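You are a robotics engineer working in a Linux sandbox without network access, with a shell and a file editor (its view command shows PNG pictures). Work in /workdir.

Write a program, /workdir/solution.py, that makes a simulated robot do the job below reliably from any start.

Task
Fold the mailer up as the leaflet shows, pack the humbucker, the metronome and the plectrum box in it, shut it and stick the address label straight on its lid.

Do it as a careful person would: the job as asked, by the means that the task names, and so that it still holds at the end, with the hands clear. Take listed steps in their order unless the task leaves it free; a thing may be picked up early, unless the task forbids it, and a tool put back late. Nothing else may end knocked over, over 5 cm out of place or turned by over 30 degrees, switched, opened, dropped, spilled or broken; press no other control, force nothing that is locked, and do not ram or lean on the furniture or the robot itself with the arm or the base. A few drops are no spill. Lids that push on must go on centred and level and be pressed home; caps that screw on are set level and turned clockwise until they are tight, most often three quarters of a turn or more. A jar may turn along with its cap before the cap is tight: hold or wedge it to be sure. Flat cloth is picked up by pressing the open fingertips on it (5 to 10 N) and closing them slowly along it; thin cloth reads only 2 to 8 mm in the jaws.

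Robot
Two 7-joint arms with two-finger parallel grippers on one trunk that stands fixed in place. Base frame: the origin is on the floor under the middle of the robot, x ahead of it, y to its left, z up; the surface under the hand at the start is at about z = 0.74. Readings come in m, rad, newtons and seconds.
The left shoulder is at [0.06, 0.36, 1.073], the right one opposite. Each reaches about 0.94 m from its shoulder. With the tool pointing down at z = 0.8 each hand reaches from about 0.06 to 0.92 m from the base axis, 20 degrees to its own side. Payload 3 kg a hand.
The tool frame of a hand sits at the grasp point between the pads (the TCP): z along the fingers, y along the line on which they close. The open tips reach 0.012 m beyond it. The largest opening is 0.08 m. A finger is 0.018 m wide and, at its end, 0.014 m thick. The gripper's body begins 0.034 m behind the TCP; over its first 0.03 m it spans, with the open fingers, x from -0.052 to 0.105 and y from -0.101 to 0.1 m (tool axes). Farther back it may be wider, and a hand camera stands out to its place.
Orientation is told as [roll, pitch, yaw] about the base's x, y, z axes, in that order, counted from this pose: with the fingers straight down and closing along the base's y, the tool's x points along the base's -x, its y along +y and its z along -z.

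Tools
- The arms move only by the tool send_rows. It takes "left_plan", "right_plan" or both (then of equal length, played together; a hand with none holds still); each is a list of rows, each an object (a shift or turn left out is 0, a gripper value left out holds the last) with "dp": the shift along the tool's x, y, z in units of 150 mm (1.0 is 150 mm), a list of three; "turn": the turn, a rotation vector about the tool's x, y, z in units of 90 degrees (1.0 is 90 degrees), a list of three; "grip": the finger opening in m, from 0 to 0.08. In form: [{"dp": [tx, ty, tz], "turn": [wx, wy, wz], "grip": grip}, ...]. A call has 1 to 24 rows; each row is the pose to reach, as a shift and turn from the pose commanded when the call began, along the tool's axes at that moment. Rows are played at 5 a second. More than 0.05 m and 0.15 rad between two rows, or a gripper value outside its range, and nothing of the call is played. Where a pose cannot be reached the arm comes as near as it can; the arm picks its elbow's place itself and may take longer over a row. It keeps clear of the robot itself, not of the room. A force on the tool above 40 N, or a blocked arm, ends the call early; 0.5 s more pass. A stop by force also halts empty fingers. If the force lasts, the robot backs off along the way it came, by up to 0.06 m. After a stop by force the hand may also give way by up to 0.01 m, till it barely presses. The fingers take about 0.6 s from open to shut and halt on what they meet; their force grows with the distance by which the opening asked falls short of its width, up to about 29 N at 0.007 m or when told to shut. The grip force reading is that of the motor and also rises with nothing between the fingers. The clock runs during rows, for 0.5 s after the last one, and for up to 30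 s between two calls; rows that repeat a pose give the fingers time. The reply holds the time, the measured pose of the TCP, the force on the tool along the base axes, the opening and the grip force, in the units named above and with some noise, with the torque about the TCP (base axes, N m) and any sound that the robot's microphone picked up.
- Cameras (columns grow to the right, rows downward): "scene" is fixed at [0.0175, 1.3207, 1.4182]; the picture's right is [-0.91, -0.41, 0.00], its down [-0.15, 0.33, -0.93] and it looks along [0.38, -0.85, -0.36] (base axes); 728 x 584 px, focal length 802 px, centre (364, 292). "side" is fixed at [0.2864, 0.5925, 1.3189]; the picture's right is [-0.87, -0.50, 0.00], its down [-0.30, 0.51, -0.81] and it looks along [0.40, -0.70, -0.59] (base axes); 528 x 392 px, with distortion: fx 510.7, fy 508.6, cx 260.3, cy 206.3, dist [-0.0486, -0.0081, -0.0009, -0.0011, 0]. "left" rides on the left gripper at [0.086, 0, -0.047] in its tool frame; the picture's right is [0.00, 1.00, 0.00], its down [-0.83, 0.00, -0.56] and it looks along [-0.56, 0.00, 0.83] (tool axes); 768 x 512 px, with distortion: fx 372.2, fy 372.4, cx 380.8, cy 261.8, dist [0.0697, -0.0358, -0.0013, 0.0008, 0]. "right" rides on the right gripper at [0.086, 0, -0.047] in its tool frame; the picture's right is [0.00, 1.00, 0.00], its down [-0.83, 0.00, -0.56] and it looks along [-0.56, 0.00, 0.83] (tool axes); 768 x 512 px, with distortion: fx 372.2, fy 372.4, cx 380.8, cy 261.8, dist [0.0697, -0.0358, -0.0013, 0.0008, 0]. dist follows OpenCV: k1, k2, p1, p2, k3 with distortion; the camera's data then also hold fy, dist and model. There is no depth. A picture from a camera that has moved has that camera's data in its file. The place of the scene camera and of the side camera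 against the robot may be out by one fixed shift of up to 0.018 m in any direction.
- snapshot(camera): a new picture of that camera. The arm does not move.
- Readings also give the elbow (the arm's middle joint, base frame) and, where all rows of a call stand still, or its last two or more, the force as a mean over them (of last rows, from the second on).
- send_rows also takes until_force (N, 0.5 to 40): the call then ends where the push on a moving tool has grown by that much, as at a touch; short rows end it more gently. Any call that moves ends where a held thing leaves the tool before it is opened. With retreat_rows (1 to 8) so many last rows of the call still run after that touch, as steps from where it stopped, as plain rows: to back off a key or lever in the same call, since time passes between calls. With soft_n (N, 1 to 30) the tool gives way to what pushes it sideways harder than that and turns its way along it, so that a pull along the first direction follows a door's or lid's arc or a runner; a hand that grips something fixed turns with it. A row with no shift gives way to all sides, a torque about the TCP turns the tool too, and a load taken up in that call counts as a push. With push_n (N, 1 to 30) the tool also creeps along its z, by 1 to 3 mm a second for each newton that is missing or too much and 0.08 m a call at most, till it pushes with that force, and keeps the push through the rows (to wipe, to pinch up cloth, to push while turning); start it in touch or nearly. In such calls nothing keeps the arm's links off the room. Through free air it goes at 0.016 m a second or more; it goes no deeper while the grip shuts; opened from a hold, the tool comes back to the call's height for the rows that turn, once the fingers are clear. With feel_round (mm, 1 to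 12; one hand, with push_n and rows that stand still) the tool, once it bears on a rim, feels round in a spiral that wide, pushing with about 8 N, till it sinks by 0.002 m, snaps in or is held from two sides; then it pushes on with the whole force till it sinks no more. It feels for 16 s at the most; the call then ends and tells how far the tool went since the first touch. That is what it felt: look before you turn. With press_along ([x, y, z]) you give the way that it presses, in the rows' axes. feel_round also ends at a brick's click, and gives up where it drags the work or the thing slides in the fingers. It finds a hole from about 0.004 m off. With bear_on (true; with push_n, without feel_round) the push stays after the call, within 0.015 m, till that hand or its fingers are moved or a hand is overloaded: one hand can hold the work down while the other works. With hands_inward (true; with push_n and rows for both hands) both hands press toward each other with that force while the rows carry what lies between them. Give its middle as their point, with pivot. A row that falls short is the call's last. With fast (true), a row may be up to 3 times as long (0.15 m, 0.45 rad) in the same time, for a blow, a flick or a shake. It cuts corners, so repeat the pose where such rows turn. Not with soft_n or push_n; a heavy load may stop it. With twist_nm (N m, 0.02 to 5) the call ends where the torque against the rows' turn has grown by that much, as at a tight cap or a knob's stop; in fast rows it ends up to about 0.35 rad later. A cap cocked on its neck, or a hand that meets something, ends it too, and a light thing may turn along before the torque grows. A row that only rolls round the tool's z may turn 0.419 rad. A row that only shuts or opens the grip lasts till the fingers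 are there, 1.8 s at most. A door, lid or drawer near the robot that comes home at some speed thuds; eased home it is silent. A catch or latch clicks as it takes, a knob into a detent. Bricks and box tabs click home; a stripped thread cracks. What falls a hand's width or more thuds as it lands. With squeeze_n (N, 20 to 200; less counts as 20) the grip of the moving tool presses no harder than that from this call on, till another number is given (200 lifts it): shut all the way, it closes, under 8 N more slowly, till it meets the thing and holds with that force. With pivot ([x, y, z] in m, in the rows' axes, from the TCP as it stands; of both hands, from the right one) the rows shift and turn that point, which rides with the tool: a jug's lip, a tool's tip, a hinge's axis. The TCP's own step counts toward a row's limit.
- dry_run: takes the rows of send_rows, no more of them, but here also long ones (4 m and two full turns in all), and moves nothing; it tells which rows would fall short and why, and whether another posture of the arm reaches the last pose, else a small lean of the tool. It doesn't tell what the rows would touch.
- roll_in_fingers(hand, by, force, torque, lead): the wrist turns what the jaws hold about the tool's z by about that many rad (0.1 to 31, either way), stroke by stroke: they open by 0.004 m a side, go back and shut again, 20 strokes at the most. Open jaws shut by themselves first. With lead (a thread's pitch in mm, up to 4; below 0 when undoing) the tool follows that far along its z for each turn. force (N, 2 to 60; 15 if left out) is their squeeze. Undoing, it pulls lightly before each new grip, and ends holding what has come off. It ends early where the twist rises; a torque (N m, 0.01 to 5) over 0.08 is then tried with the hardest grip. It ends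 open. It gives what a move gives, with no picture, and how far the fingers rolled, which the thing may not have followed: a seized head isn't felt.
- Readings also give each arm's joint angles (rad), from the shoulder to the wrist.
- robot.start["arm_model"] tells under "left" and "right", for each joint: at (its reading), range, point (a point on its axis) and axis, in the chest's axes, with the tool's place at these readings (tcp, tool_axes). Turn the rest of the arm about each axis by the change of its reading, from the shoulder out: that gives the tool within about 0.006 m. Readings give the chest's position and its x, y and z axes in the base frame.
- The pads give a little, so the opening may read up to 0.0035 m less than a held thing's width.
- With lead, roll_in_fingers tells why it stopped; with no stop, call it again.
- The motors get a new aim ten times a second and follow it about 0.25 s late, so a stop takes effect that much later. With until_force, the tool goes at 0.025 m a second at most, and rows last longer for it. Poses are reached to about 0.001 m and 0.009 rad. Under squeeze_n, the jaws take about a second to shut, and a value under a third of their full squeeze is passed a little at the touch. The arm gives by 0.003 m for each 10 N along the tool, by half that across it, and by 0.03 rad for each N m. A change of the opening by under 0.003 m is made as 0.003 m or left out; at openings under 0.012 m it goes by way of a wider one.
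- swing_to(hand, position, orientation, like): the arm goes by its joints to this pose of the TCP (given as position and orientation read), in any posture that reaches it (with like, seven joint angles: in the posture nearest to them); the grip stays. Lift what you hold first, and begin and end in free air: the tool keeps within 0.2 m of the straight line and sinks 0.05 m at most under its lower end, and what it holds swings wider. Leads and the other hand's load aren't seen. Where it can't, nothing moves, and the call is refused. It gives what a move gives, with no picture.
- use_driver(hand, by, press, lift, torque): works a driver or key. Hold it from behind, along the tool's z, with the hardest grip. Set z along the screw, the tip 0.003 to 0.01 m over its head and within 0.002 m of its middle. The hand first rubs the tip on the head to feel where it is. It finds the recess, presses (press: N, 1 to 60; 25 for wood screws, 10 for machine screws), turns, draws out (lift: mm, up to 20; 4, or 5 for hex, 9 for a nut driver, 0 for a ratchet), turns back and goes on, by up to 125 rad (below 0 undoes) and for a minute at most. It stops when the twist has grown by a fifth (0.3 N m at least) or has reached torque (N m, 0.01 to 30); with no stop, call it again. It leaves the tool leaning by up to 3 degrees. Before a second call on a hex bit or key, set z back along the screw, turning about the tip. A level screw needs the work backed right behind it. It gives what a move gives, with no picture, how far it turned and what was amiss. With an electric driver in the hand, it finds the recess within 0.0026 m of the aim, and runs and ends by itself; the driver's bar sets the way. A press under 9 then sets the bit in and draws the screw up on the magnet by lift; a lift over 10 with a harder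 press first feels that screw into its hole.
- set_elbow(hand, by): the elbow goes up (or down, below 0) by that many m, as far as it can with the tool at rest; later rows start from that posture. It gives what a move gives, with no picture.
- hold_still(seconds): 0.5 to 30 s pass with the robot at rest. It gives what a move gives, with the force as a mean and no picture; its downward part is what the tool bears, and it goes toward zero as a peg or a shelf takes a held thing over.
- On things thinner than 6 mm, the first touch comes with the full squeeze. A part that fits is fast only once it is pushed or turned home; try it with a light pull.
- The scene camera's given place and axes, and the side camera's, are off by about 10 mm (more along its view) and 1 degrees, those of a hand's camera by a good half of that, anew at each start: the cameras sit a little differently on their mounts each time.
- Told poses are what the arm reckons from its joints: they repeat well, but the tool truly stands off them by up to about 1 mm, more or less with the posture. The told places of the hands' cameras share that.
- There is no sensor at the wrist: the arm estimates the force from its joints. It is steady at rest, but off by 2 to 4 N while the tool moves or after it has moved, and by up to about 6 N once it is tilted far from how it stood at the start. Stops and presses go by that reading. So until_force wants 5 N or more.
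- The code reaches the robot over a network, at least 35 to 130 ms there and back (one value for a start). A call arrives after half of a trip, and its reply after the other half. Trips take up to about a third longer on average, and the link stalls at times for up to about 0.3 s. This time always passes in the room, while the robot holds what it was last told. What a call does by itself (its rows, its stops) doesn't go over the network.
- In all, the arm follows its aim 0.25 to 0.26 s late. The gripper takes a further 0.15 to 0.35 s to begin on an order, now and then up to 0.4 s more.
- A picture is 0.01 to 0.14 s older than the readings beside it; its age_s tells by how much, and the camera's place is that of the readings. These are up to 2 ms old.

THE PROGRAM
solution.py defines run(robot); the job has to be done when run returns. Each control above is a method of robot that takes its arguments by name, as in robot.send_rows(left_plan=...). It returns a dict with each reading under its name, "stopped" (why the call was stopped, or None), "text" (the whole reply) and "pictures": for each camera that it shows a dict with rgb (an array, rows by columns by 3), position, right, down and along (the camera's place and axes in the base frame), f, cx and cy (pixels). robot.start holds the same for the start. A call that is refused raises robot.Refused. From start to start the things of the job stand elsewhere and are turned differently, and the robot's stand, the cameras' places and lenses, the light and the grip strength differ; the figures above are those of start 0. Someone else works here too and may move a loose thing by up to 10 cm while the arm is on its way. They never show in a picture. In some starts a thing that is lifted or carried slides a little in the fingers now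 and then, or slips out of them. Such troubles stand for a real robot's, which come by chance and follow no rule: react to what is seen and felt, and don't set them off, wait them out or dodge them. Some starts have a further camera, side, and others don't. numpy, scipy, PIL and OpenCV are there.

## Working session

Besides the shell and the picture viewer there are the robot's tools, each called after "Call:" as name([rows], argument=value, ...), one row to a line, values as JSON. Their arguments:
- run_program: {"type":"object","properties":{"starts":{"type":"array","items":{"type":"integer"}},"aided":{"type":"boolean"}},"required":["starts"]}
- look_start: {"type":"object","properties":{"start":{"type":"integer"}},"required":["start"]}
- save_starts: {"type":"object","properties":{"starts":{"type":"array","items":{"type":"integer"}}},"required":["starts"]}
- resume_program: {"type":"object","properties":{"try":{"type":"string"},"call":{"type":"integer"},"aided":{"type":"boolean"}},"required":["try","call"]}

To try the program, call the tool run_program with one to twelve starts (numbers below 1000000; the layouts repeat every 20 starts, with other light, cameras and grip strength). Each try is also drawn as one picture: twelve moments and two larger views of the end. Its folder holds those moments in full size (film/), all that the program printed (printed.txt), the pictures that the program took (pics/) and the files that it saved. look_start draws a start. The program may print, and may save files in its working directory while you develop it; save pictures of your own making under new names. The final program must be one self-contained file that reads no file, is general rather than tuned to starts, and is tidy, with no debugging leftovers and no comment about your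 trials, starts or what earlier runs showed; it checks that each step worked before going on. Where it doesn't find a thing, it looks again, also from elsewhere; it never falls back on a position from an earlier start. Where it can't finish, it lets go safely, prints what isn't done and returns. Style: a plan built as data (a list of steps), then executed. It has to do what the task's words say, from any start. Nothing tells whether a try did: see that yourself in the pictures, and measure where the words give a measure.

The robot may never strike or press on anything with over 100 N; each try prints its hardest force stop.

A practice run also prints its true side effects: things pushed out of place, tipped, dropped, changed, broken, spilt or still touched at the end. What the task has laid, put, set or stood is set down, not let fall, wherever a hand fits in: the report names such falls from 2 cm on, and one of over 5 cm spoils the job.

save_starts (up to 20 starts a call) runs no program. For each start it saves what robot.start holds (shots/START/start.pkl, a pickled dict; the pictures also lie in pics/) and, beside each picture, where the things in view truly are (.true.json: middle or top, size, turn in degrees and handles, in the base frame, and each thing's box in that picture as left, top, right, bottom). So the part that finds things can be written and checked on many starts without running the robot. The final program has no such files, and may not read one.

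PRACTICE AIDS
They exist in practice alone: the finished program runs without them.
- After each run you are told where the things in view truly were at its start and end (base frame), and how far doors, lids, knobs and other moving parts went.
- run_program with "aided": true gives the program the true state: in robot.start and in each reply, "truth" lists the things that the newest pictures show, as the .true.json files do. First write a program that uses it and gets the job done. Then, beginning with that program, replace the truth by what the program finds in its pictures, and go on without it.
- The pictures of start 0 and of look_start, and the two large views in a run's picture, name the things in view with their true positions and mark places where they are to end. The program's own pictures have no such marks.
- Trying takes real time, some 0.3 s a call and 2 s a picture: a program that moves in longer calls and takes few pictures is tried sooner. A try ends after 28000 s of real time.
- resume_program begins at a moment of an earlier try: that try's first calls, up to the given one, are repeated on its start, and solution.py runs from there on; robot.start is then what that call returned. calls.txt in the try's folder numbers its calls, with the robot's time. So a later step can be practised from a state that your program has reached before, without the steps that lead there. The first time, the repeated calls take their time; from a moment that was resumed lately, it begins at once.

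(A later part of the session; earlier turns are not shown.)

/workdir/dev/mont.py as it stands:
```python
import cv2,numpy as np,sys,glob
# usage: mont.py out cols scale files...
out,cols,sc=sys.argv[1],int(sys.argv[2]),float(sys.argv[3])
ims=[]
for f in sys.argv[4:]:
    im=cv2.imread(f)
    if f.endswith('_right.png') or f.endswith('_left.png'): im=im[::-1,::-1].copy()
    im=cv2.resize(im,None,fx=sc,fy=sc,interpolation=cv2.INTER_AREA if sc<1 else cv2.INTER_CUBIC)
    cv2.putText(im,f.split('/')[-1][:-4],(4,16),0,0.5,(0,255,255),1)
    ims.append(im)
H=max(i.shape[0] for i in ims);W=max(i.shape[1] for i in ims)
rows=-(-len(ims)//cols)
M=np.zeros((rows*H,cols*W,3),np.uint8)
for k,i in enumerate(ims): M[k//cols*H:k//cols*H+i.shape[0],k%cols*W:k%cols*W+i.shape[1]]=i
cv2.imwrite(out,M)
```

Call:
run_program(starts=[240,241,243,244])

```text
start 240: the program ran to its end; ended at 468 s after 373 calls; force stops 0; side effects: none; picture: runs/092_start240/film.png
truly, at the start (base frame, m): mailer middle [0.604, -0.069, 0.741], turned -31.0 degrees; humbucker middle [0.671, 0.275, 0.75], turned 178.0 degrees; mailer inside top [0.606, -0.065, 0.743], turned -31.0 degrees; metronome middle [0.529, 0.202, 0.749], turned 23.0 degrees; plectrum box middle [0.819, 0.192, 0.749], turned 36.0 degrees; address label middle [0.628, -0.329, 0.816], turned -107.0 degrees; power lead middle [0.575, 0.644, 0.742]; patch lead middle [0.573, 0.559, 0.743]; label feeder middle [0.679, -0.344, 0.777], turned -107.0 degrees; mailer right front ear middle [0.666, -0.194, 0.741], turned to -0.0 degrees (shut 90.0, open 0.0); mailer front wall middle [0.564, -0.135, 0.741], turned to 0.0 degrees (shut 90.0, open 0.0); mailer right outer wall middle [0.712, -0.132, 0.741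], turned to -0.0 degrees (shut 90.0, open 0.0); power plug middle [0.687, 0.665, 0.745], turned 90.0 degrees; mailer right wall top middle [0.737, -0.148, 0.741], turned to -0.0 degrees (shut 90.0, open 0.0); mailer right inner wall middle [0.762, -0.162, 0.741], turned to 0.0 degrees (shut 90.0, open 0.0); power plug middle [0.687, 0.623, 0.745], turned 90.0 degrees
truly, at the end (base frame, m): mailer middle [0.604, -0.069, 0.741], turned -31.0 degrees; humbucker middle [0.671, 0.275, 0.75], turned 178.0 degrees; mailer inside top [0.606, -0.065, 0.743], turned -31.0 degrees; metronome middle [0.529, 0.202, 0.749], turned 23.0 degrees; plectrum box middle [0.819, 0.192, 0.749], turned 36.0 degrees; address label middle [0.628, -0.329, 0.816], turned -107.0 degrees; mailer front wall middle [0.564, -0.135, 0.741], turned to 0.0 degrees (shut 90.0, open 0.0); mailer left lid wing middle [0.592, 0.119, 0.741], turned to 0.0 degrees (shut 90.0, open 0.0); mailer left front ear middle [0.464, -0.075, 0.741], turned to -0.0 degrees (shut 90.0, open 0.0); label feeder middle [0.679, -0.344, 0.777], turned -107.0 degrees; mailer right front ear middle [0.666, -0.194, 0.741], turned to -0.0 degrees (shut 90.0, open 0.0); mailer left back ear middle [0.542, 0.057, 0.741], turned to 0.0 degrees (shut 90.0, open 0.0); mailer left inner wall middle [0.446, 0.025, 0.741], turned to -0.0 degrees (shut 90.0, open 0.0); mailer left wall top middle [0.471, 0.01, 0.741], turned to -0.0 degrees (shut 90.0, open 0.0); mailer left outer wall middle [0.497, -0.005, 0.741], turned to -0.0 degrees (shut 90.0, open 0.0); power lead middle [0.575, 0.472, 0.742]
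truly, parts that move: mailer right front ear turns from 90 (shut) to 0 (open) degrees: -0 at the start, -0 to -0 on the way, -0 at the end; mailer front wall turns from 90 (shut) to 0 (open) degrees: 0 at the start, 0 to 0 on the way, 0 at the end; mailer right outer wall turns from 90 (shut) to 0 (open) degrees: -0 at the start, -0 to -0 on the way, -0 at the end; mailer right wall top turns from 90 (shut) to 0 (open) degrees: -0 at the start, -0 to -0 on the way, -0 at the end; mailer right inner wall turns from 90 (shut) to 0 (open) degrees: 0 at the start, 0 to 0 on the way, 0 at the end; mailer left inner wall turns from 90 (shut) to 0 (open) degrees: -0 at the start, -0 to -0 on the way, -0 at the end; mailer left lid wing turns from 90 (shut) to 0 (open) degrees: 0 at the start, 0 to 0 on the way, 0 at the end; mailer left back ear turns from 90 (shut) to 0 (open) degrees: 0 at the start, 0 to 0 on the way, 0 at the end

start 241: the program ran to its end; ended at 1277 s after 767 calls; force stops 0; side effects: none; picture: runs/092_start241/film.png
truly, at the start (base frame, m): mailer middle [0.521, -0.017, 0.741], turned -91.0 degrees; humbucker middle [0.586, 0.334, 0.75], turned 125.0 degrees; mailer inside top [0.525, -0.018, 0.743], turned -91.0 degrees; metronome middle [0.635, 0.218, 0.749], turned 26.0 degrees; plectrum box middle [0.737, 0.343, 0.749], turned 141.0 degrees; address label middle [0.647, -0.33, 0.816], turned -109.0 degrees; mailer left inner wall middle [0.526, 0.166, 0.741], turned to 0.0 degrees (shut 90.0, open 0.0); mailer left wall top middle [0.525, 0.137, 0.741], turned to 0.0 degrees (shut 90.0, open 0.0); mailer left outer wall middle [0.524, 0.108, 0.741], turned to -0.0 degrees (shut 90.0, open 0.0); mailer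 left back ear middle [0.601, 0.098, 0.741], turned to 0.0 degrees (shut 90.0, open 0.0); mailer left front ear middle [0.447, 0.102, 0.741], turned to -0.0 degrees (shut 90.0, open 0.0); mailer left lid wing middle [0.679, 0.085, 0.741], turned to 0.0 degrees (shut 90.0, open 0.0); power lead middle [0.575, 0.472, 0.742]; mailer right lid wing middle [0.673, -0.127, 0.741], turned to 0.0 degrees (shut 90.0, open 0.0); mailer right back ear middle [0.595, -0.137, 0.741], turned to 0.0 degrees (shut 90.0, open 0.0); label feeder middle [0.697, -0.347, 0.777], turned -109.0 degrees
truly, at the end (base frame, m): mailer middle [0.521, 0.056, 0.741], turned -93.0 degrees; humbucker middle [0.525, 0.103, 0.753], turned 172.0 degrees; mailer inside top [0.525, 0.056, 0.743], turned -93.0 degrees; metronome middle [0.543, 0.028, 0.752], turned 87.0 degrees; plectrum box middle [0.503, 0.03, 0.752], turned 87.0 degrees; address label middle [0.519, 0.041, 0.794], turned -93.0 degrees; mailer right wall top middle [0.516, -0.039, 0.795], turned to 82.2 degrees (shut 90.0, open 0.0); mailer left wall top middle [0.526, 0.151, 0.794], turned to 94.1 degrees (shut 90.0, open 0.0); mailer right outer wall middle [0.516, -0.042, 0.768], turned to 89.5 degrees (shut 90.0, open 0.0); mailer right lid wing middle [0.517, -0.029, 0.773], turned to 94.2 degrees (shut 90.0, open 0.0); mailer left outer wall middle [0.526, 0.155, 0.768], turned to 89.5 degrees (shut 90.0, open 0.0); mailer right inner wall middle [0.516, -0.035, 0.77], turned to 97.0 degrees (shut 90.0, open 0.0); mailer left lid wing middle [0.526, 0.142, 0.773], turned to 92.6 degrees (shut 90.0, open 0.0); mailer right front ear middle [0.486, -0.037, 0.767], turned to 89.4 degrees (shut 90.0, open 0.0); mailer left front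 ear middle [0.496, 0.153, 0.767], turned to 89.4 degrees (shut 90.0, open 0.0); mailer left inner wall middle [0.526, 0.148, 0.768], turned to 85.1 degrees (shut 90.0, open 0.0)
truly, parts that move: mailer left inner wall turns from 90 (shut) to 0 (open) degrees: 0 at the start, -0.2 to 111 on the way, 85.1 at the end; mailer left wall top turns from 90 (shut) to 0 (open) degrees: 0 at the start, -0.4 to 95.4 on the way, 94.1 at the end; mailer left outer wall turns from 90 (shut) to 0 (open) degrees: -0 at the start, -0.1 to 90.5 on the way, 89.5 at the end; mailer left back ear turns from 90 (shut) to 0 (open) degrees: 0 at the start, -5 to 141 on the way, 89.4 at the end; mailer left front ear turns from 90 (shut) to 0 (open) degrees: -0 at the start, -1.3 to 149.1 on the way, 89.4 at the end; mailer left lid wing turns from 90 (shut) to 0 (open) degrees: 0 at the start, -1.5 to 157.5 on the way, 92.6 at the end; mailer right lid wing turns from 90 (shut) to 0 (open) degrees: 0 at the start, -2 to 159.9 on the way, 94.2 at the end; mailer right back ear turns from 90 (shut) to 0 (open) degrees: 0 at the start, -1 to 143.4 on the way, 89.4 at the end

start 243: the program ran to its end; ended at 1380 s after 837 calls; force stops 1, the hardest at 40 N; side effects: none; picture: runs/092_start243/film.png
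truly, at the start (base frame, m): mailer middle [0.458, -0.035, 0.741], turned -88.0 degrees; humbucker middle [0.415, 0.229, 0.75], turned -148.0 degrees; mailer inside top [0.462, -0.035, 0.743], turned -88.0 degrees; metronome middle [0.59, 0.279, 0.749], turned -172.0 degrees; plectrum box middle [0.541, 0.181, 0.749], turned 37.0 degrees; address label middle [0.454, -0.343, 0.816], turned -96.0 degrees; label feeder middle [0.506, -0.349, 0.777], turned -96.0 degrees; power plug middle [0.537, 0.451, 0.745], turned 90.0 degrees; mailer right lid wing middle [0.617, -0.136, 0.741], turned to 0.0 degrees (shut 90.0, open 0.0); mailer right back ear middle [0.538, -0.15, 0.741], turned to 0.0 degrees (shut 90.0, open 0.0); mailer right inner wall middle [0.464, -0.219, 0.741], turned to 0.0 degrees (shut 90.0, open 0.0); mailer right wall top middle [0.463, -0.19, 0.741], turned to -0.0 degrees (shut 90.0, open 0.0); mailer right outer wall middle [0.462, -0.16, 0.741], turned to -0.0 degrees (shut 90.0, open 0.0); power plug middle [0.537, 0.493, 0.745], turned 90.0 degrees; mailer left inner wall middle [0.451, 0.148, 0.741], turned to 0.0 degrees (shut 90.0, open 0.0); mailer left lid wing middle [0.609, 0.076, 0.741], turned to 0.0 degrees (shut 90.0, open 0.0)
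truly, at the end (base frame, m): mailer middle [0.514, 0.057, 0.741], turned -91.0 degrees; humbucker middle [0.517, 0.1, 0.753], turned 179.0 degrees; mailer inside top [0.518, 0.057, 0.743], turned -91.0 degrees; metronome middle [0.538, 0.03, 0.752], turned -91.0 degrees; plectrum box middle [0.498, 0.031, 0.752], turned 89.0 degrees; address label middle [0.519, 0.041, 0.794], turned -90.0 degrees; mailer left wall top middle [0.516, 0.153, 0.794], turned to 93.3 degrees (shut 90.0, open 0.0); mailer right wall top middle [0.513, -0.038, 0.795], turned to 85.6 degrees (shut 90.0, open 0.0); mailer left outer wall middle [0.516, 0.156, 0.768], turned to 89.5 degrees (shut 90.0, open 0.0); mailer right outer wall middle [0.513, -0.041, 0.768], turned to 89.5 degrees (shut 90.0, open 0.0); mailer left lid wing middle [0.516, 0.143, 0.773], turned to 93.7 degrees (shut 90.0, open 0.0); mailer right lid wing middle [0.514, -0.029, 0.773], turned to 92.5 degrees (shut 90.0, open 0.0); mailer left inner wall middle [0.516, 0.149, 0.768], turned to 86.0 degrees (shut 90.0, open 0.0); mailer right inner wall middle [0.513, -0.034, 0.769], turned to 93.6 degrees (shut 90.0, open 0.0); mailer left front ear middle [0.486, 0.153, 0.767], turned to 89.4 degrees (shut 90.0, open 0.0); mailer left back ear middle [0.544, 0.152, 0.766], turned to 89.4 degrees (shut 90.0, open 0.0)
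truly, parts that move: mailer right lid wing turns from 90 (shut) to 0 (open) degrees: 0 at the start, 0 to 161.6 on the way, 92.5 at the end; mailer right back ear turns from 90 (shut) to 0 (open) degrees: 0 at the start, -0.9 to 145.6 on the way, 89.4 at the end; mailer right inner wall turns from 90 (shut) to 0 (open) degrees: 0 at the start, 0 to 105.7 on the way, 93.6 at the end; mailer right wall top turns from 90 (shut) to 0 (open) degrees: -0 at the start, -0 to 99.4 on the way, 85.6 at the end; mailer right outer wall turns from 90 (shut) to 0 (open) degrees: -0 at the start, -0 to 90.5 on the way, 89.5 at the end; mailer left inner wall turns from 90 (shut) to 0 (open) degrees: 0 at the start, -0.2 to 112.7 on the way, 86 at the end; mailer left lid wing turns from 90 (shut) to 0 (open) degrees: 0 at the start, 0 to 158.6 on the way, 93.7 at the end; mailer lid turns from 90 (shut) to 0 (open) degrees: -0 at the start, -5.7 to 91.5 on the way, 91.5 at the end

start 244: the program ran to its end; ended at 1414 s after 845 calls; force stops 0; side effects: none; picture: runs/092_start244/film.png
truly, at the start (base frame, m): mailer middle [0.597, -0.07, 0.741], turned 40.0 degrees; humbucker middle [0.501, 0.316, 0.75], turned -64.0 degrees; mailer inside top [0.595, -0.067, 0.743], turned 40.0 degrees; metronome middle [0.687, 0.213, 0.749], turned -113.0 degrees; plectrum box middle [0.584, 0.261, 0.749], turned 143.0 degrees; address label middle [0.523, -0.366, 0.816], turned -119.0 degrees; mailer left front ear middle [0.556, -0.204, 0.741], turned to -0.0 degrees (shut 90.0, open 0.0); mailer front wall middle [0.647, -0.13, 0.741], turned to 0.0 degrees (shut 90.0, open 0.0); label feeder middle [0.569, -0.392, 0.777], turned -119.0 degrees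; mailer left outer wall middle [0.501, -0.149, 0.741], turned to -0.0 degrees (shut 90.0, open 0.0); mailer left wall top middle [0.478, -0.168, 0.741], turned to -0.0 degrees (shut 90.0, open 0.0); mailer right front ear middle [0.736, -0.054, 0.741], turned to -0.0 degrees (shut 90.0, open 0.0); mailer left inner wall middle [0.455, -0.187, 0.741], turned to 0.0 degrees (shut 90.0, open 0.0); mailer left back ear middle [0.458, -0.085, 0.741], turned to 0.0 degrees (shut 90.0, open 0.0); mailer back wall middle [0.547, -0.01, 0.741], turned to -0.0 degrees (shut 90.0, open 0.0); mailer right outer wall middle [0.693, 0.01, 0.741], turned to -0.0 degrees (shut 90.0, open 0.0)
truly, at the end (base frame, m): mailer middle [0.509, 0.061, 0.741], turned -96.0 degrees; humbucker middle [0.514, 0.101, 0.753], turned -7.0 degrees; mailer inside top [0.513, 0.061, 0.743], turned -96.0 degrees; metronome middle [0.529, 0.031, 0.752], turned -96.0 degrees; plectrum box middle [0.489, 0.034, 0.752], turned 83.0 degrees; address label middle [0.505, 0.044, 0.794], turned -94.0 degrees; mailer right wall top middle [0.498, -0.033, 0.795], turned to 86.7 degrees (shut 90.0, open 0.0); mailer left wall top middle [0.519, 0.156, 0.794], turned to 94.7 degrees (shut 90.0, open 0.0); mailer right outer wall middle [0.498, -0.037, 0.768], turned to 89.5 degrees (shut 90.0, open 0.0); mailer left outer wall middle [0.519, 0.159, 0.768], turned to 89.5 degrees (shut 90.0, open 0.0); mailer right lid wing middle [0.5, -0.024, 0.773], turned to 94.1 degrees (shut 90.0, open 0.0); mailer left front ear middle [0.49, 0.159, 0.767], turned to 89.4 degrees (shut 90.0, open 0.0); mailer right inner wall middle [0.499, -0.03, 0.769], turned to 92.5 degrees (shut 90.0, open 0.0); mailer left lid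 wing middle [0.519, 0.146, 0.773], turned to 93.7 degrees (shut 90.0, open 0.0); mailer left inner wall middle [0.518, 0.152, 0.768], turned to 84.5 degrees (shut 90.0, open 0.0); mailer right front ear middle [0.469, -0.03, 0.767], turned to 89.4 degrees (shut 90.0, open 0.0)
truly, parts that move: mailer left front ear turns from 90 (shut) to 0 (open) degrees: -0 at the start, -1.4 to 150.5 on the way, 89.4 at the end; mailer front wall turns from 90 (shut) to 0 (open) degrees: 0 at the start, -3.1 to 135 on the way, 89.3 at the end; mailer left outer wall turns from 90 (shut) to 0 (open) degrees: -0 at the start, -0.1 to 90.6 on the way, 89.5 at the end; mailer left wall top turns from 90 (shut) to 0 (open) degrees: -0 at the start, -0.3 to 95.7 on the way, 94.7 at the end; mailer right front ear turns from 90 (shut) to 0 (open) degrees: -0 at the start, -0.1 to 158.1 on the way, 89.4 at the end; mailer left inner wall turns from 90 (shut) to 0 (open) degrees: 0 at the start, 0 to 110.1 on the way, 84.5 at the end; mailer left back ear turns from 90 (shut) to 0 (open) degrees: 0 at the start, -5 to 141.9 on the way, 89.4 at the end; mailer back wall turns from 90 (shut) to 0 (open) degrees: -0 at the start, -0.5 to 91.3 on the way, 91.2 at the end
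```

```bash
cd /workdir; cat runs/092_start240/printed.txt | cut -c1-250 | head -60; for r in runs/092_start24[134]; do echo $r; sed -n '/^== 9/,$p' $r/printed.txt | grep -v "^   humb\|true label\|^ *$" | cut -c1-170; grep -n "Trouble\|stopped" $r/printed.txt | cut -c1-200; done
```

```text
== 0 find the things (call 0, t 0)
Trouble while trying to find the things: not everything of the job is in sight
Trouble while trying to find the things: not everything of the job is in sight
Trouble while trying to find the things: not everything of the job is in sight
Trouble while trying to find the things: not everything of the job is in sight
   mailer [603.6 -67.9 -30.6]  | 
   humb [671.8 275.4  -2.4] true None metr [528.5 203.1 -66.8] true None plec [818.4 192.6 -54.1] true None addr [ 627.5 -328.7 -107.1] true None
   edge None {} [array([ 6.8,  1.5, 11.8, -0.2,  0.1,  0.4]), array([ 0.4,  2.5,  1.4, -0.4, -0.1,  0.1])]
Not done: find the things, make room, lay out the blank, raise the back wall, fold the front wall, fold the back wall, bring the mailer within reach, fold and lock the left end, fold and lock the right end, pack the humbucker, pack the metronome, pus
                                                                                                                                                                                                                                                          
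runs/092_start241
== 9 pack the humbucker (call 290, t 511)
   mailer [522.9  60.1 -90.5] l5/nan bw89/nan fw93/nan lfe90/nan lbe90/nan low90/nan lwt90/nan liw90/nan rfe90/nan rbe90/nan row90/nan rwt90/nan riw90/nan | 
   move box [522.9  60.1 -90.5] to [520. -70. -90.] lid 5.475813386279068
   move box [521.6 -69.9 -90.4] to [520.  60. -90.] lid 6.107911531967712
   misplaced [684. 186.  60.] [520.1  60.8 -90.4] 5.598975775024627
== 10 pack the metronome (call 370, t 630)
   move box [520.1  60.8 -90.4] to [520. -70. -90.] lid 5.598975775024627
   share 0.78
   share 0.78
   share 0.79
   mailer [521.5 -69.3 -90. ] l5/nan bw89/nan fw93/nan lfe90/nan lbe90/nan low90/nan lwt90/nan liw90/nan rfe90/nan rbe90/nan row90/nan rwt90/nan riw90/nan | 
== 11 push the metronome to the back (call 429, t 719)
   move box [521.5 -69.3 -90. ] to [520.  60. -90.] lid 5.092067185772266
   mailer [523.5  60.  -89.4] l6/nan bw89/nan fw93/nan lfe90/nan lbe90/nan low90/nan lwt90/nan liw90/nan rfe90/nan rbe90/nan row90/nan rwt90/nan riw90/nan | 
   share 0.83
   share 0.43
   bumped to 42 16.51563412489812 [518.4  57.1 -92.3]
== 12 pack the plectrum box (call 482, t 806)
   bend back from 16.51563412489812 to -10 [518.4  57.1 -92.3]
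   share 0.54
   share 0.42
   mailer [519.4  57.5 -92.2] l3/nan bw89/nan fw93/nan lfe90/nan lbe90/nan low90/nan lwt90/nan liw90/nan rfe90/nan rbe90/nan row90/nan rwt90/nan riw90/nan | 
== 13 fold the lid's left wing (call 537, t 898)
   mailer [519.6  57.4 -92.1] l2/nan llw94/nan bw89/nan fw94/nan lfe90/nan lbe90/nan low90/nan lwt90/nan liw90/nan rfe90/nan rbe90/nan row90/nan rwt90/nan riw90/nan | 
== 14 fold the lid's right wing (call 567, t 955)
   mailer [519.6  57.8 -92.7] l2/nan rlw94/nan llw95/nan bw90/nan fw94/nan lfe90/nan lbe90/nan low90/nan lwt90/nan liw90/nan rfe90/nan rbe90/nan row90/nan rwt90/nan riw90
== 15 crease the tuck flap (call 597, t 1008)
   mailer [520.   57.1 -92.5] l3/nan tf26/nan rlw94/nan llw95/nan bw89/nan fw94/nan lfe90/nan lbe90/nan low90/nan lwt90/nan liw90/nan rfe90/nan rbe90/nan row90/nan rwt90/
== 16 fold the tuck flap (call 623, t 1054)
   mailer [520.2  57.5 -92.4] l3/nan tf48/nan rlw95/nan llw95/nan bw89/nan fw94/nan lfe90/nan lbe90/nan low90/nan lwt90/nan liw90/nan rfe90/nan rbe90/nan row90/nan rwt90/
== 17 shut the lid (call 648, t 1094)
   [667] shut_lid: stopped in row 1 (right hand): the held thing left the tool; the commanded pose is now the measured one
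   share 0.86
   share 0.86
   mailer [519.5  58.2 -92.9] l90/nan tf88/nan rlw90/nan llw90/nan bw92/nan fw94/nan lfe90/nan lbe90/nan low90/nan lwt90/nan liw90/nan rfe90/nan rbe90/nan row90/nan rwt90
== 18 lay the label on the lid (call 687, t 1160)
   share 0.82
   share 0.80
   share 0.76
   label in hand [517.1  40.7 -93. ] meant [516.7  41.3 -92.9]
   label in hand [516.2  40.1 -92.9] meant [516.7  41.3 -92.9]
   label on lid [517.7  40.7 -93.2] {}
   mailer [521.1  56.5 -93. ] l91/nan tf88/nan rlw90/nan llw90/nan bw91/nan fw94/nan lfe90/nan lbe90/nan low90/nan lwt90/nan liw90/nan rfe90/nan rbe90/nan row90/nan rwt90
== 19 press the label on straight (call 732, t 1234)
   label on lid [517.7  40.8 -93.1] {}
   label on lid [518.4  41.  -93.1] {}
   mailer [521.1  56.5 -93. ] l91/nan tf88/nan rlw90/nan llw90/nan bw91/nan fw94/nan lfe90/nan lbe90/nan low90/nan lwt90/nan liw90/nan rfe90/nan rbe90/nan row90/nan rwt90
The mailer is packed, shut and labelled.
22:   [271] fold_end/lock_end: stopped in row 10 (right hand): the held thing left the tool; the commanded pose is now the measured one
23:   [273] fold_end/lock_end: stopped in row 4 (right hand): the held thing left the tool; the commanded pose is now the measured one
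60:   [667] shut_lid: stopped in row 1 (right hand): the held thing left the tool; the commanded pose is now the measured one
runs/092_start243
== 9 pack the humbucker (call 325, t 564)
   share 0.83
   share 0.83
   share 0.84
   mailer [512.9  60.8 -90. ] l4/nan bw90/nan fw94/nan lfe90/nan lbe90/nan low90/nan lwt90/nan liw90/nan rfe90/nan rbe90/nan row90/nan rwt90/nan riw90/nan | 
   move box [512.9  60.8 -90. ] to [510. -70. -90.] lid 3.9994823145265266
   share 0.81
   share 0.82
   share 0.82
   move box [510.8 -69.  -89.9] to [510.  60. -90.] lid 4.725671905626347
   misplaced [674. 186.  60.] [512.   61.7 -89.7] 5.05850723294385
== 10 pack the metronome (call 404, t 683)
   move box [512.   61.7 -89.7] to [510. -70. -90.] lid 5.05850723294385
   share 0.80
   share 0.80
   share 0.81
   share 0.73
   share 0.74
   share 0.72
   share 0.79
   share 0.78
   share 0.78
   mailer [510.7 -69.7 -90.1] l5/nan bw90/nan fw93/nan lfe90/nan lbe90/nan low90/nan lwt90/nan liw90/nan rfe90/nan rbe90/nan row90/nan rwt90/nan riw90/nan | 
== 11 push the metronome to the back (call 496, t 818)
   move box [510.7 -69.7 -90.1] to [510.  60. -90.] lid 4.996453727646854
   mailer [514.3  60.2 -87.8] l5/nan bw90/nan fw94/nan lfe90/nan lbe90/nan low90/nan lwt90/nan liw90/nan rfe90/nan rbe90/nan row90/nan rwt90/nan riw90/nan | 
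   share 0.78
   share 0.51
   bumped to 42 16.44388689946722 [509.3  57.6 -90.7]
== 12 pack the plectrum box (call 549, t 904)
   bend back from 16.44388689946722 to -10 [509.3  57.6 -90.7]
   share 0.48
   share 0.86
   share 0.50
   mailer [510.2  57.3 -90.5] l1/nan bw90/nan fw94/nan lfe90/nan lbe90/nan low90/nan lwt90/nan liw90/nan rfe90/nan rbe90/nan row90/nan rwt90/nan riw90/nan | 
== 13 fold the lid's left wing (call 604, t 997)
   share 0.83
   share 0.81
   share 0.84
   mailer [511.8  57.2 -90.8] l1/nan llw92/nan bw90/nan fw94/nan lfe90/nan lbe90/nan low90/nan lwt90/nan liw90/nan rfe90/nan rbe90/nan row90/nan rwt90/nan riw90/nan | 
== 14 fold the lid's right wing (call 634, t 1055)
   share 0.85
   share 0.86
   mailer [513.6  57.3 -90.9] l1/nan rlw92/nan llw93/nan bw90/nan fw94/nan lfe90/nan lbe90/nan low90/nan lwt90/nan liw90/nan rfe90/nan rbe90/nan row90/nan rwt90/nan riw90
== 15 crease the tuck flap (call 664, t 1110)
   mailer [513.9  55.9 -90.6] l4/nan tf26/nan rlw92/nan llw93/nan bw90/nan fw94/nan lfe90/nan lbe90/nan low90/nan lwt90/nan liw90/nan rfe90/nan rbe90/nan row90/nan rwt90/
== 16 fold the tuck flap (call 690, t 1157)
   mailer [513.8  55.6 -90.6] l2/nan tf50/nan rlw92/nan llw93/nan bw89/nan fw94/nan lfe90/nan lbe90/nan low90/nan lwt90/nan liw90/nan rfe90/nan rbe90/nan row90/nan rwt90/
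== 17 shut the lid (call 715, t 1198)
   [733] shut_lid: stopped in row 2 (right hand): the held thing left the tool; the commanded pose is now the measured one
   [735] shut_lid: stopped in row 1 (left hand): the force on the tool passed its limit at 40 N (the readings are from after the stop); the commanded pose is now the meas
Trouble while trying to shut the lid: stopped in row 1 (left hand): the force on the tool passed its limit at 40 N (the readings are from after the stop); the commanded p
   share 0.69
   share 0.82
   share 0.83
   mailer [517.9  56.6 -89.7] l97/nan tf63/nan rlw92/nan llw93/nan bw91/nan fw91/nan lfe90/nan lbe90/nan low90/nan lwt90/nan liw90/nan rfe90/nan rbe90/nan row90/nan rwt90
== 18 lay the label on the lid (call 757, t 1267)
   share 0.84
   share 0.83
   share 0.85
   label in hand [517.7  39.4 -89.9] meant [516.   39.6 -89.7]
   label in hand [517.5  40.  -90.3] meant [516.   39.6 -89.7]
   label on lid [517.9  41.  -90.4] {}
   mailer [514.8  57.  -90.8] l95/nan tf62/nan rlw92/nan llw93/nan bw92/nan fw92/nan lfe90/nan lbe90/nan low90/nan lwt90/nan liw90/nan rfe90/nan rbe90/nan row90/nan rwt90
== 19 press the label on straight (call 802, t 1338)
   label on lid [517.9  41.  -90.4] {}
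   label on lid [518.2  41.4 -90.4] {}
   mailer [514.8  57.  -90.8] l95/nan tf62/nan rlw92/nan llw93/nan bw92/nan fw92/nan lfe90/nan lbe90/nan low90/nan lwt90/nan liw90/nan rfe90/nan rbe90/nan row90/nan rwt90
The mailer is packed, shut and labelled.
22:   [225] fold_end/lock_end/square_up: stopped in row 4 (left hand): the held thing left the tool; the commanded pose is now the measured one
35:   [307] fold_end/lock_end: stopped in row 10 (right hand): the held thing left the tool; the commanded pose is now the measured one
90:   [733] shut_lid: stopped in row 2 (right hand): the held thing left the tool; the commanded pose is now the measured one
91:   [735] shut_lid: stopped in row 1 (left hand): the force on the tool passed its limit at 40 N (the readings are from after the stop); the commanded pose is now the measured one
92:Trouble while trying to shut the lid: stopped in row 1 (left hand): the force on the tool passed its limit at 40 N (the readings are from after the stop); the commanded pose is now the measured one
runs/092_start244
== 9 pack the humbucker (call 356, t 634)
   mailer [512.4  61.9 -90.8] l5/nan bw89/nan fw93/nan lfe90/nan lbe90/nan low90/nan lwt90/nan liw90/nan rfe90/nan rbe90/nan row90/nan rwt90/nan riw90/nan | 
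   move box [512.4  61.9 -90.8] to [510. -70. -90.] lid 5.443199515059286
   move box [511.7 -69.2 -90. ] to [510.  60. -90.] lid 5.302005341170591
   misplaced [674. 186.  60.] [511.   61.5 -90.2] 5.594907785655872
== 10 pack the metronome (call 439, t 758)
   move box [511.   61.5 -90.2] to [510. -70. -90.] lid 5.594907785655872
   share 0.80
   share 0.77
   share 0.78
   mailer [511.2 -69.5 -90. ] l6/nan bw89/nan fw94/nan lfe90/nan lbe90/nan low90/nan lwt90/nan liw90/nan rfe90/nan rbe90/nan row90/nan rwt90/nan riw90/nan | 
== 11 push the metronome to the back (call 497, t 843)
   move box [511.2 -69.5 -90. ] to [510.  60. -90.] lid 5.537004708332736
   mailer [513.1  59.6 -89.1] l6/nan bw89/nan fw93/nan lfe90/nan lbe90/nan low90/nan lwt90/nan liw90/nan rfe90/nan rbe90/nan row90/nan rwt90/nan riw90/nan | 
   share 0.62
   share 0.15
   bumped to 42 16.66597174627794 [506.9  57.4 -91.9]
== 12 pack the plectrum box (call 550, t 929)
   bend back from 16.66597174627794 to -10 [506.9  57.4 -91.9]
   share 0.67
   share 0.13
   [585] pack/fetch/carry: stopped in row 13 (left hand): the held thing left the tool; the commanded pose is now the measured one
   mailer [507.1  58.3 -91.7] l2/nan bw89/nan fw93/nan lfe90/nan lbe90/nan low90/nan lwt90/nan liw90/nan rfe90/nan rbe90/nan row90/nan rwt90/nan riw90/nan | 
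== 13 fold the lid's left wing (call 615, t 1033)
   mailer [507.4  57.9 -91.6] l2/nan llw95/nan bw90/nan fw94/nan lfe90/nan lbe90/nan low90/nan lwt90/nan liw90/nan rfe90/nan rbe90/nan row90/nan rwt90/nan riw90/nan | 
== 14 fold the lid's right wing (call 645, t 1092)
   mailer [507.8  59.  -91.4] l2/nan rlw94/nan llw95/nan bw90/nan fw94/nan lfe90/nan lbe90/nan low90/nan lwt90/nan liw90/nan rfe90/nan rbe90/nan row90/nan rwt90/nan riw90
== 15 crease the tuck flap (call 675, t 1145)
   mailer [508.1  58.8 -91.3] l4/nan tf26/nan rlw94/nan llw95/nan bw90/nan fw93/nan lfe90/nan lbe90/nan low90/nan lwt90/nan liw90/nan rfe90/nan rbe90/nan row90/nan rwt90/
== 16 fold the tuck flap (call 701, t 1191)
   mailer [508.2  58.9 -91.3] l3/nan tf50/nan rlw94/nan llw96/nan bw89/nan fw94/nan lfe90/nan lbe90/nan low90/nan lwt90/nan liw90/nan rfe90/nan rbe90/nan row90/nan rwt90/
== 17 shut the lid (call 726, t 1231)
   [745] shut_lid: stopped in row 1 (right hand): the held thing left the tool; the commanded pose is now the measured one
   mailer [501.9  61.5 -93.9] l91/nan tf90/nan rlw90/nan llw90/nan bw91/nan fw91/nan lfe90/nan lbe90/nan low90/nan lwt90/nan liw90/nan rfe90/nan rbe90/nan row90/nan rwt90
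== 18 lay the label on the lid (call 765, t 1300)
   share 0.80
   share 0.79
   share 0.79
   label in hand [498.6  43.4 -94.2] meant [498.8  44.7 -93.9]
   label in hand [501.4  43.2 -94.2] meant [498.8  44.7 -93.9]
   label on lid [504.3  44.3 -94.3] {}
   mailer [507.8  61.3 -96. ] l91/nan tf90/nan rlw90/nan llw90/nan bw91/nan fw90/nan lfe90/nan lbe90/nan low90/nan lwt90/nan liw90/nan rfe90/nan rbe90/nan row90/nan rwt90
== 19 press the label on straight (call 810, t 1372)
   label on lid [504.2  44.3 -94.3] {}
   label on lid [504.5  44.6 -94.2] {}
   mailer [507.8  61.3 -96. ] l91/nan tf90/nan rlw90/nan llw90/nan bw91/nan fw90/nan lfe90/nan lbe90/nan low90/nan lwt90/nan liw90/nan rfe90/nan rbe90/nan row90/nan rwt90
The mailer is packed, shut and labelled.
24:   [335] fold_end/lock_end: stopped in row 5 (right hand): the held thing left the tool; the commanded pose is now the measured one
25:   [336] fold_end/lock_end: stopped in row 2 (right hand): the held thing left the tool; the commanded pose is now the measured one
51:   [585] pack/fetch/carry: stopped in row 13 (left hand): the held thing left the tool; the commanded pose is now the measured one
63:   [745] shut_lid: stopped in row 1 (right hand): the held thing left the tool; the commanded pose is now the measured one
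```

```bash
cd /workdir; cat src/d_eyes.py; ls runs/092_start240/pics | head -30; ./tr.sh 092_start243 728 745
```

```text
# ---------------------------------------------------------------- seeing

MOUNT_SLACK = (8, 8, 12, 1, 1, 1)     # how far a camera's place and turn may be off


def warmth(rgb):
    """The picture's red against blue, red against green, and brightness."""
    red, green, blue = cv2.split(cv2.GaussianBlur(rgb.astype(np.float32), (0, 0), 0.8) + 8)
    return np.log(red / blue), np.log(red / green), (red + green + blue) / 3


class Camera:
    """What is known of a hand's camera: the table's colour in it, and how its mount is off."""

    def __init__(self, picture):
        hue, flush, level = warmth(picture["rgb"])
        table = (level > 45) & (hue < np.quantile(hue[level > 45], 0.25))
        self.hue, self.flush = np.median(hue[table]), np.median(flush[table])
        self.error = np.zeros(len(MOUNT_SLACK))


class View:
    """A picture, with its pixels sorted by colour."""

    def __init__(self, camera, picture, opening):
        self.camera, self.picture = camera, picture
        self.place = vec(*picture["position"]) * 1000
        self.axes = np.array([picture[axis] for axis in ("right", "down", "along")], float).T
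        self.rgb = cv2.GaussianBlur(picture["rgb"].astype(np.float32), (0, 0), 0.8)
        hue, flush, level = warmth(picture["rgb"])
        hue, flush = hue - camera.hue, flush - camera.flush
        level = level / np.median(level[(hue < 0.2) & (level > 45)].tolist() or 100)
        table, red = (hue < 0.2) & (level > 0.36) & (level < 1.55), flush > 0.75
        card = (hue > 0.7) & ~red
        grey = ~(table | card | red)
        green = np.uint8(grey & (level > 0.7) & (flush - 0.55 * hue < -0.05))
        green = cv2.dilate(cv2.erode(green, np.ones((3, 3), np.uint8)), np.ones((17, 17), np.uint8)) > 0
        white = grey & (level > 1.3)
        mailer = card | morph(card, cv2.MORPH_DILATE, 13) & morph(table, cv2.MORPH_DILATE, 13) & ~table & (level < 0.7)
        colours = {"table": table, "card": card, "mailer": mailer, "not mailer": ~mailer, "ground": table | card, "thing": grey | red,
                   "red": red, "green": green, "not green": ~green, "silver": grey & (level > 0.8) & ~green,
                   "dark": grey & (level < 0.9), "white": white, "not white": ~white}
        clear = self.without_fingers(opening)
        self.colours = {name: (mask & clear).astype(np.float32) for name, mask in colours.items()}
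        self.colours["seen"] = clear.astype(np.float32)

    def without_fingers(self, opening):
        mask = np.ones(self.rgb.shape[:2], np.uint8)
        lens = vec(86, 0, -47)
        axes = np.array([(0, 1, 0), (-0.83, 0, -0.56), (-0.56, 0, 0.83)])
        for side in (-1, 1):
            finger = [(x, side * (opening / 2 + y), z) for x in (-11, 12)
                      for y, z in ((-2, 13), (15, 13), (-2, -8), (8, -25), (27, -25))]
            pixels = self.project(self.place + (finger - lens) @ axes.T @ self.axes.T)
            cv2.fillConvexPoly(mask, cv2.convexHull(pixels.astype(np.int32)), 0)
        return mask > 0

    def project(self, points):
        error, picture = self.camera.error, self.picture
        q = (points - self.place - self.axes @ error[:3]) @ (self.axes @ turn(error[3:]))
        depth = np.maximum(q[..., 2], 1)
        x, y = q[..., 0] / depth, q[..., 1] / depth
        k1, k2, p1, p2, k3 = picture.get("dist", (0,) * 5)
        r2 = np.minimum(x * x + y * y, 1.8)
        gain = 1 + r2 * (k1 + r2 * (k2 + r2 * k3))
        x, y = (x * gain + 2 * p1 * x * y + p2 * (r2 + 2 * x * x) * (r2 < 1.8),
                y * gain + 2 * p2 * x * y + p1 * (r2 + 2 * y * y) * (r2 < 1.8))
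        pixels = np.stack([picture["f"] * x + picture["cx"], picture.get("fy", picture["f"]) * y + picture["cy"]], -1)
        return np.clip(pixels, -9000, 9000)

    def read(self, colour, points):
        """How much of that colour each of the points shows."""
        return sample(self.colours[colour], self.project(points))

    def cover(self, solids):
        """How much more card than background the solids cover."""
        mask = np.zeros(self.rgb.shape[:2], np.uint8)
        for solid in solids:
            cv2.fillConvexPoly(mask, cv2.convexHull(np.int32(self.project(solid))), 1)
        card, table, seen = (cv2.mean(self.colours[name], mask)[0] for name in ("card", "table", "seen"))
        return cv2.countNonZero(mask) * (1.5 * card - 0.5 * table - 0.5 * seen)

    def outline(self, solids):
        """Points on the solids' silhouette, each as two corners, a share between them and a normal."""
        corners = self.project(np.vstack(solids)).astype(np.float32)
        ahead = (np.vstack(solids) - self.place) @ self.axes[:, 2] > 40
        covered, rows, first = np.zeros(self.rgb.shape[:2], np.uint8), [], 0
        for solid in solids:
            own = np.arange(first, first + len(solid))
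            first += len(solid)
            if not ahead[own].all():
                continue
            hull = own[cv2.convexHull(corners[own], returnPoints=False)[:, 0]]
            cv2.fillConvexPoly(covered, np.int32(corners[hull] * 16), 1, shift=4)
            for a, b in zip(hull, np.roll(hull, -1)):
                dx, dy = corners[b] - corners[a]
                length = math.hypot(dx, dy)
                count = min(int(length / 5), 60)
                rows += [(a, b, (i + 0.5) / count, dy / length, -dx / length) for i in range(count)]
        rows = np.array(rows).reshape(-1, 5)
        pixels = self.project(along(np.vstack(solids), rows))
        free = sample(covered, pixels[:, None] + rows[:, None, 3:] * [[2], [4]]).max(1, initial=0) == 0
        return rows[free & (sample(self.colours["seen"], pixels) > 0.5)]

    def edges(self, solids, inside, outside, reach):
        """The silhouette's points that have an edge between the two colours near, and those edges."""
        rows = self.outline(solids)
        start = self.project(along(np.vstack(solids), rows))
        offsets = np.arange(-reach - 3, reach + 4)
        line = start[:, None] + rows[:, None, 3:] * offsets[:, None]
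        gate = sample(self.colours[inside], line)[:, :-6] * sample(self.colours[outside], line)[:, 6:] > 0.5
        shade = sample(self.rgb, line)
        slope = np.abs(shade[:, 2:] - shade[:, :-2]).sum(-1)
        best = (gate * slope[:, 2:-2] * (1 - 0.5 * np.abs(offsets[3:-3]) / reach)).argmax(1)
        near = best[:, None] + np.arange(1, 4)
        weights = np.take_along_axis(slope, near, 1) ** 2 + 1e-6
        shift = (offsets[1:-1][near] * weights).sum(1) / weights.sum(1)
        found = gate.any(1)
        return rows[found], (start + rows[:, 3:] * shift[:, None])[found]


def sample(image, pixels):
    if not pixels.size:
        return np.zeros(pixels.shape[:-1] + image.shape[2:])
    grid = pixels.reshape(len(pixels), -1, 2).astype(np.float32)
    return cv2.remap(image, grid, None, cv2.INTER_LINEAR).reshape(pixels.shape[:-1] + image.shape[2:])


def along(corners, rows):
    a, b = corners[rows[:, 0].astype(int)], corners[rows[:, 1].astype(int)]
    return a + (b - a) * rows[:, 2:3]


def scores(views, probes, places):
    """For each place (x, y, yaw) of a thing, how well the probes show their colours.

    A probe is a colour and the points, in the thing's own frame, that should have it.
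    """
    score = np.ones(len(places))
    for yaw in np.unique(places[:, 2]):
        chosen = places[:, 2] == yaw
        for colour, points in probes:
            points = placed(points, 0, 0, yaw) + places[chosen, None] * (1, 1, 0)
            pixels = [view.project(points) for view in views]
            hits, seen = (sum(sample(view.colours[name], p) for view, p in zip(views, pixels))
                          for name in (colour, "seen"))
            score[chosen] *= ((hits + 0.003) / (seen + 0.01)).mean(1)
    return score


def grid(centre, reach, step):
    axes = [c + s * np.arange(-int(r / s), int(r / s) + 1) for c, r, s in zip(centre, reach, step)]
    return np.stack(np.meshgrid(*axes), -1).reshape(-1, 3).astype(float)


def locate(views, probes, centre, reach, step):
    """The best place within reach of centre, and its score: search coarsely, then round the best few."""
    places, step = grid(centre, reach, step), vec(*step)
    for count in (20, 3):
        best = places[np.argsort(-scores(views, probes, places))[:count]]
        step = step / 2.5
        places = np.vstack([grid(place, step * 1.5, step) for place in best])
    score = scores(views, probes, places)
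    return places[score.argmax()], score.max()


def fit(views, shape, guess, slack, inside, outside="table", reaches=(9, 6, 4, 3, 3)):
    """Adjust the values that shape turns into solids until their silhouette lies on the pictures' edges.

    Gives the values and the share of the silhouette that lies on an edge.
    """
    values = guess = vec(*guess)
    for reach in reaches:
        solids = shape(values)
        matches = [view.edges(solids, inside, outside, reach) for view in views]

        def gaps(values):
            corners = np.vstack(shape(values))
            return np.concatenate([((view.project(along(corners, rows)) - edges) * rows[:, 3:]).sum(1)
                                   for view, (rows, edges) in zip(views, matches)])

        def misfit(values):
            gap = gaps(values)
            return np.append(0.3 * gap / (1 + (3 * gap / reach) ** 2) ** 0.375, (values - guess) / slack)

        values = least_squares(misfit, values, x_scale=slack, max_nfev=12).x
    solids = shape(values)
    return values, np.sum(np.abs(gaps(values)) < 2) / max(sum(len(view.outline(solids)) for view in views), 1)


def find_mailer(views, centre, reach, angles):
    solids = folded(angles)
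    faces = np.vstack([solid.mean(0) + 0.7 * (solid[::3] - solid.mean(0)) for solid in solids])
    probes = [("card", fringe(solids, -10) if not angles else faces), ("not mailer", fringe(solids, 10))]
    return locate(views, probes, centre, reach, (18, 18, 9))[0]


def find_angles(views, place, angles, names):
    """The crease angles, with those named chosen anew from their whole range."""
    angles, tried = dict(angles), np.arange(0, 101, 4.0)
    for name in names:
        cover = [sum(view.cover(mailer_at(place, {**angles, name: a})) for view in views) for a in tried]
        angles[name] = tried[np.argmax(cover - 4 * np.abs(tried - angles.get(name, 0)))]
    return angles


def fit_mailer(views, place, angles, names):
    """The mailer's place and the named crease angles near those given, and how well they fit."""
    values, share = fit(views, lambda values: mailer_at(values[:3], {**angles, **dict(zip(names, values[3:]))}),
                        (*place, *map(angles.get, names)), (8, 8, 3) + (4,) * len(names), "mailer", "not mailer",
                        (16, 10, 6, 4, 3))
    return values[:3], {**angles, **dict(zip(names, values[3:]))}, share


def calibrate(views, cameras, place):
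    """Find how the cameras are off from their pictures of the flat blank. Gives its place and the fit."""
    def shape(values):
        for camera, error in zip(cameras, values[3:].reshape(2, -1)):
            camera.error = error
        return mailer_at(values[:3], {})

    values, share = fit(views, shape, (*place, *np.zeros(12)), (20, 20, 10) + MOUNT_SLACK * 2, "card", "table",
                        (24, 16, 10, 6, 4, 3))
    return values[:3], share


def shows_in_box(views, name, centre, reach, by_colour=False):
    """Whether something of the item's size, and its colour if asked, lies within reach of centre."""
    item = ITEMS[name]
    probes = [("thing", fringe([block(*item.shown)], -8, 19, 16)), (item.colour, block(*item.mark, 19, 19)[:4] * (0.7, 0.7, 1))]
    return locate(views, probes[:1 + by_colour], centre, reach, (5, 5, 15))[1] > 0.5


def find_item(views, name, centre, reach):
    """The item's place if it shows within reach of centre, else None."""
    item = ITEMS[name]
    solid = block(*item.shown)
    probes = [("thing", fringe([solid], -4, 16, 16)), ("ground", fringe([solid], 14, 10, 16)),
              (item.colour, block(*item.mark, 17, 17)[:4])]
    if item.colour != "green":
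        probes.append(("not green", fringe([solid], -12, 17, 12)))
    place, score = locate(views, probes, (*centre, 0), (*reach, 89), (10, 10, 20))
    place, share = max((fit(views, lambda place: [placed(solid, *place)], place + (0, 0, yaw), (15, 15, 25),
                            "thing", "ground") for yaw in (0, 90)), key=lambda result: result[1])
    return place if score > 0.5 and share > 0.55 else None


def find_label(views, centre, reach, z, behind=()):
    """The place of the label lying at height z if it shows within reach of centre, else None."""
    solid = block(*LABEL, z - 0.2, z)
    probes = [("white", fringe([solid], -4, z, 16)), ("not white", fringe([solid], 10, z, 16)), *behind]
    place, score = locate(views, probes, centre, reach, (10, 10, 15))
    place, share = fit(views, lambda place: [placed(solid, *place)], place, (15, 15, 25), "white", "not white")
    return place if score > 0.45 and share > 0.55 else None


def find_edge(views):
    """How far ahead the table begins. Only cameras above the table see its edge without its side."""
    x, y = np.meshgrid(np.arange(150, 560, 0.5), np.arange(-420, 420, 10.0))
    points = np.stack([x, y, np.full_like(x, TABLE_Z)], -1)
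    starts = []
    for view in views:
        table, other = view.read("table", points) > 0.5, view.read("seen", points) - view.read("ground", points) > 0.5
        for on, off in zip(table, other):
            i = np.argmax(np.convolve(on, np.ones(30))[29:] == 30)
            if i > 20 and off[i - 20:i - 4].all() and x[0, i] < view.place[0] - 20:
                starts.append(x[0, i])
    if len(starts) < 10:
        raise Trouble("the table's edge is not in sight")
    starts = vec(*starts)
    near = np.abs(starts[:, None] - starts) < 4
    return np.median(starts[near[near.sum(1).argmax()]])


000_left.json
000_left.png
000_right.json
000_right.png
000_scene.json
000_scene.png
000_side.json
000_side.png
005_left.json
005_left.png
006_right.json
006_right.png
015_left.json
015_left.png
016_right.json
016_right.png
026_left.json
026_left.png
027_right.json
027_right.png
037_left.json
037_left.png
038_right.json
038_right.png
047_left.json
047_left.png
048_right.json
048_right.png
058_left.json
058_left.png
728 shut_lid t=1225.7 L p[517.1 158.4 806.9] F[0.5 -3.3 22.2] w67.8 R p[483.6 55.2 853.1] F[-2.7 -1.1 5.2] w45.0 
729 shut_lid t=1226.7 L p[517.1 158.4 806.9] F[0.5 -3.8 21.8] w67.8 R p[487.8 55.3 846.5] F[-4.5 -2.3 5.9] w45.3 
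730 shut_lid t=1227.7 L p[517. 158.4 806.9] F[1.7 -4.9 21.8] w67.8 R p[491.5 55.3 841.1] F[-5.8 -1. 6.3] w39.6 
731 shut_lid t=1228.7 L p[517.4 158.1 806.9] F[2.2 -4.4 21.7] w67.8 R p[488.7 55.5 834.1] F[-4. -0.1 4. ] w39.3 
732 shut_lid t=1229.8 L p[517.5 158.1 806.9] F[2.3 -4.5 21.9] w67.8 R p[484.4 55.6 826.6] F[-4.2 0.7 3.1] w39.3 
733 shut_lid t=1231.0 L p[517.5 158.1 806.9] F[2. -4.1 21.7] w67.8 R p[481.8 55.7 821.3] F[-2. 1.7 2.8] w38.4 STOP row 2 (right hand): the held thing left the tool; the commanded pose is now the measured one
734 shut_lid t=1231.9 L p[516.2 159.4 806.8] F[2.1 -6. 35.5] w67.8 R p[481.3 55.7 821.8] F[-2.9 0.6 2.6] w38.4 
735 shut_lid t=1232.8 L p[516.9 158.2 807.5] F[3.3 -2.7 0.2] w67.8 R p[481.9 55.8 819.8] F[-0.9 0.9 1.8] w35.1 STOP row 1 (left hand): the force on the tool passed its limit at 40 N
736 back_off t=1234.2 L p[517. 159.6 809.4] F[3.6 -2.2 -1. ] w79.8 R p[481. 55.9 820.1] F[-1.8 0.4 1.7] w35.1 
737 back_off t=1238.2 L p[516.9 217.4 998.9] F[1.9 -0.3 -0.7] w79.8 R p[480.9 55.9 820.3] F[-1.8 0.6 2. ] w35.1 
738 back_off t=1239.5 L p[517.1 217.5 998.8] F[2. -0.3 -0.6] w79.8 R p[480.7 56. 822.2] F[-1.2 1. 0.2] w79.8 
739 back_off t=1242.8 L p[517.1 217.6 998.7] F[1.7 -1.4 -1.1] w79.8 R p[449.8 56.7 999.2] F[-0.1 -0.3 0.4] w79.8 
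740 swing_to back_off/swing t=1245.5 L p[479.9 239.8 1042.2] F[1.6 0.6 -1.5] w79.8 R p[450. 56.6 999. ] F[-1.4 -1.4 1.2] w79.8 
741 hold_still back_off/swing/wait t=1246.6 L p[479.9 240. 1042.1] F[2. -0.2 -2. ] w79.8 R p[450. 56.7 999. ] F[-1.4 -1.4 1.1] w79.8 
742 back_off/swing t=1247.5 L p[480. 240. 1042.2] F[1.3 0. -1. ] w79.8 R p[449.9 56.8 999. ] F[-1.3 -1.2 1. ] w79.8 
743 swing_to back_off/swing t=1251.5 L p[479.9 240. 1042.1] F[0.5 -0.2 -0.1] w79.8 R p[480.5 -239.7 1041.9] F[-0.4 -0.3 2.5] w79.8 
744 hold_still back_off/swing/wait t=1252.6 L p[479.9 240. 1042.1] F[0.5 -0.2 -0.1] w79.8 R p[480.5 -239.7 1042. ] F[-0.3 -0.3 2.4] w79.8 
745 back_off/swing t=1253.4 L p[480. 239.9 1042.1] F[0.4 -0.1 -0.3] w79.8 R p[479.6 -240.4 1041.7] F[0.4 -0.7 1.5] w79.8 
```

```bash
cd /workdir; python dev/mont.py /tmp/m.png 4 0.5 $(ls runs/092_start240/pics/*_left.png runs/092_start240/pics/*_right.png | sort | sed -n 3,14p); cat dev/st.py
```

```text
import sys,glob,json,pickle,re; sys.path.insert(0,'/workdir/dev'); from picat import pics
exec(''.join(open(f).read() for f in sorted(glob.glob('/workdir/src/[a-j]_*.py'))))
np.set_printoptions(precision=1,suppress=True,linewidth=200)
def state(run,i):
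    st=pickle.load(open(f'/workdir/runs/{run}/state{i}.pkl','rb'))[0]; job=Job.__new__(Job)
    for k,v in st.items():
        if k=='cameras': v={h:Camera.__new__(Camera) for h in v}; [v[h].__dict__.update(st[k][h]) for h in v]
        if k in('room','bulky') and v is not None: v=Room(v)
        setattr(job,k,v)
    return job
def load(f,cam,w):
    d=json.load(open(f[:-4]+'.json')); d=d.get('camera',d); d['rgb']=cv2.imread(f)[...,::-1].copy(); return View(cam,d,w)
```

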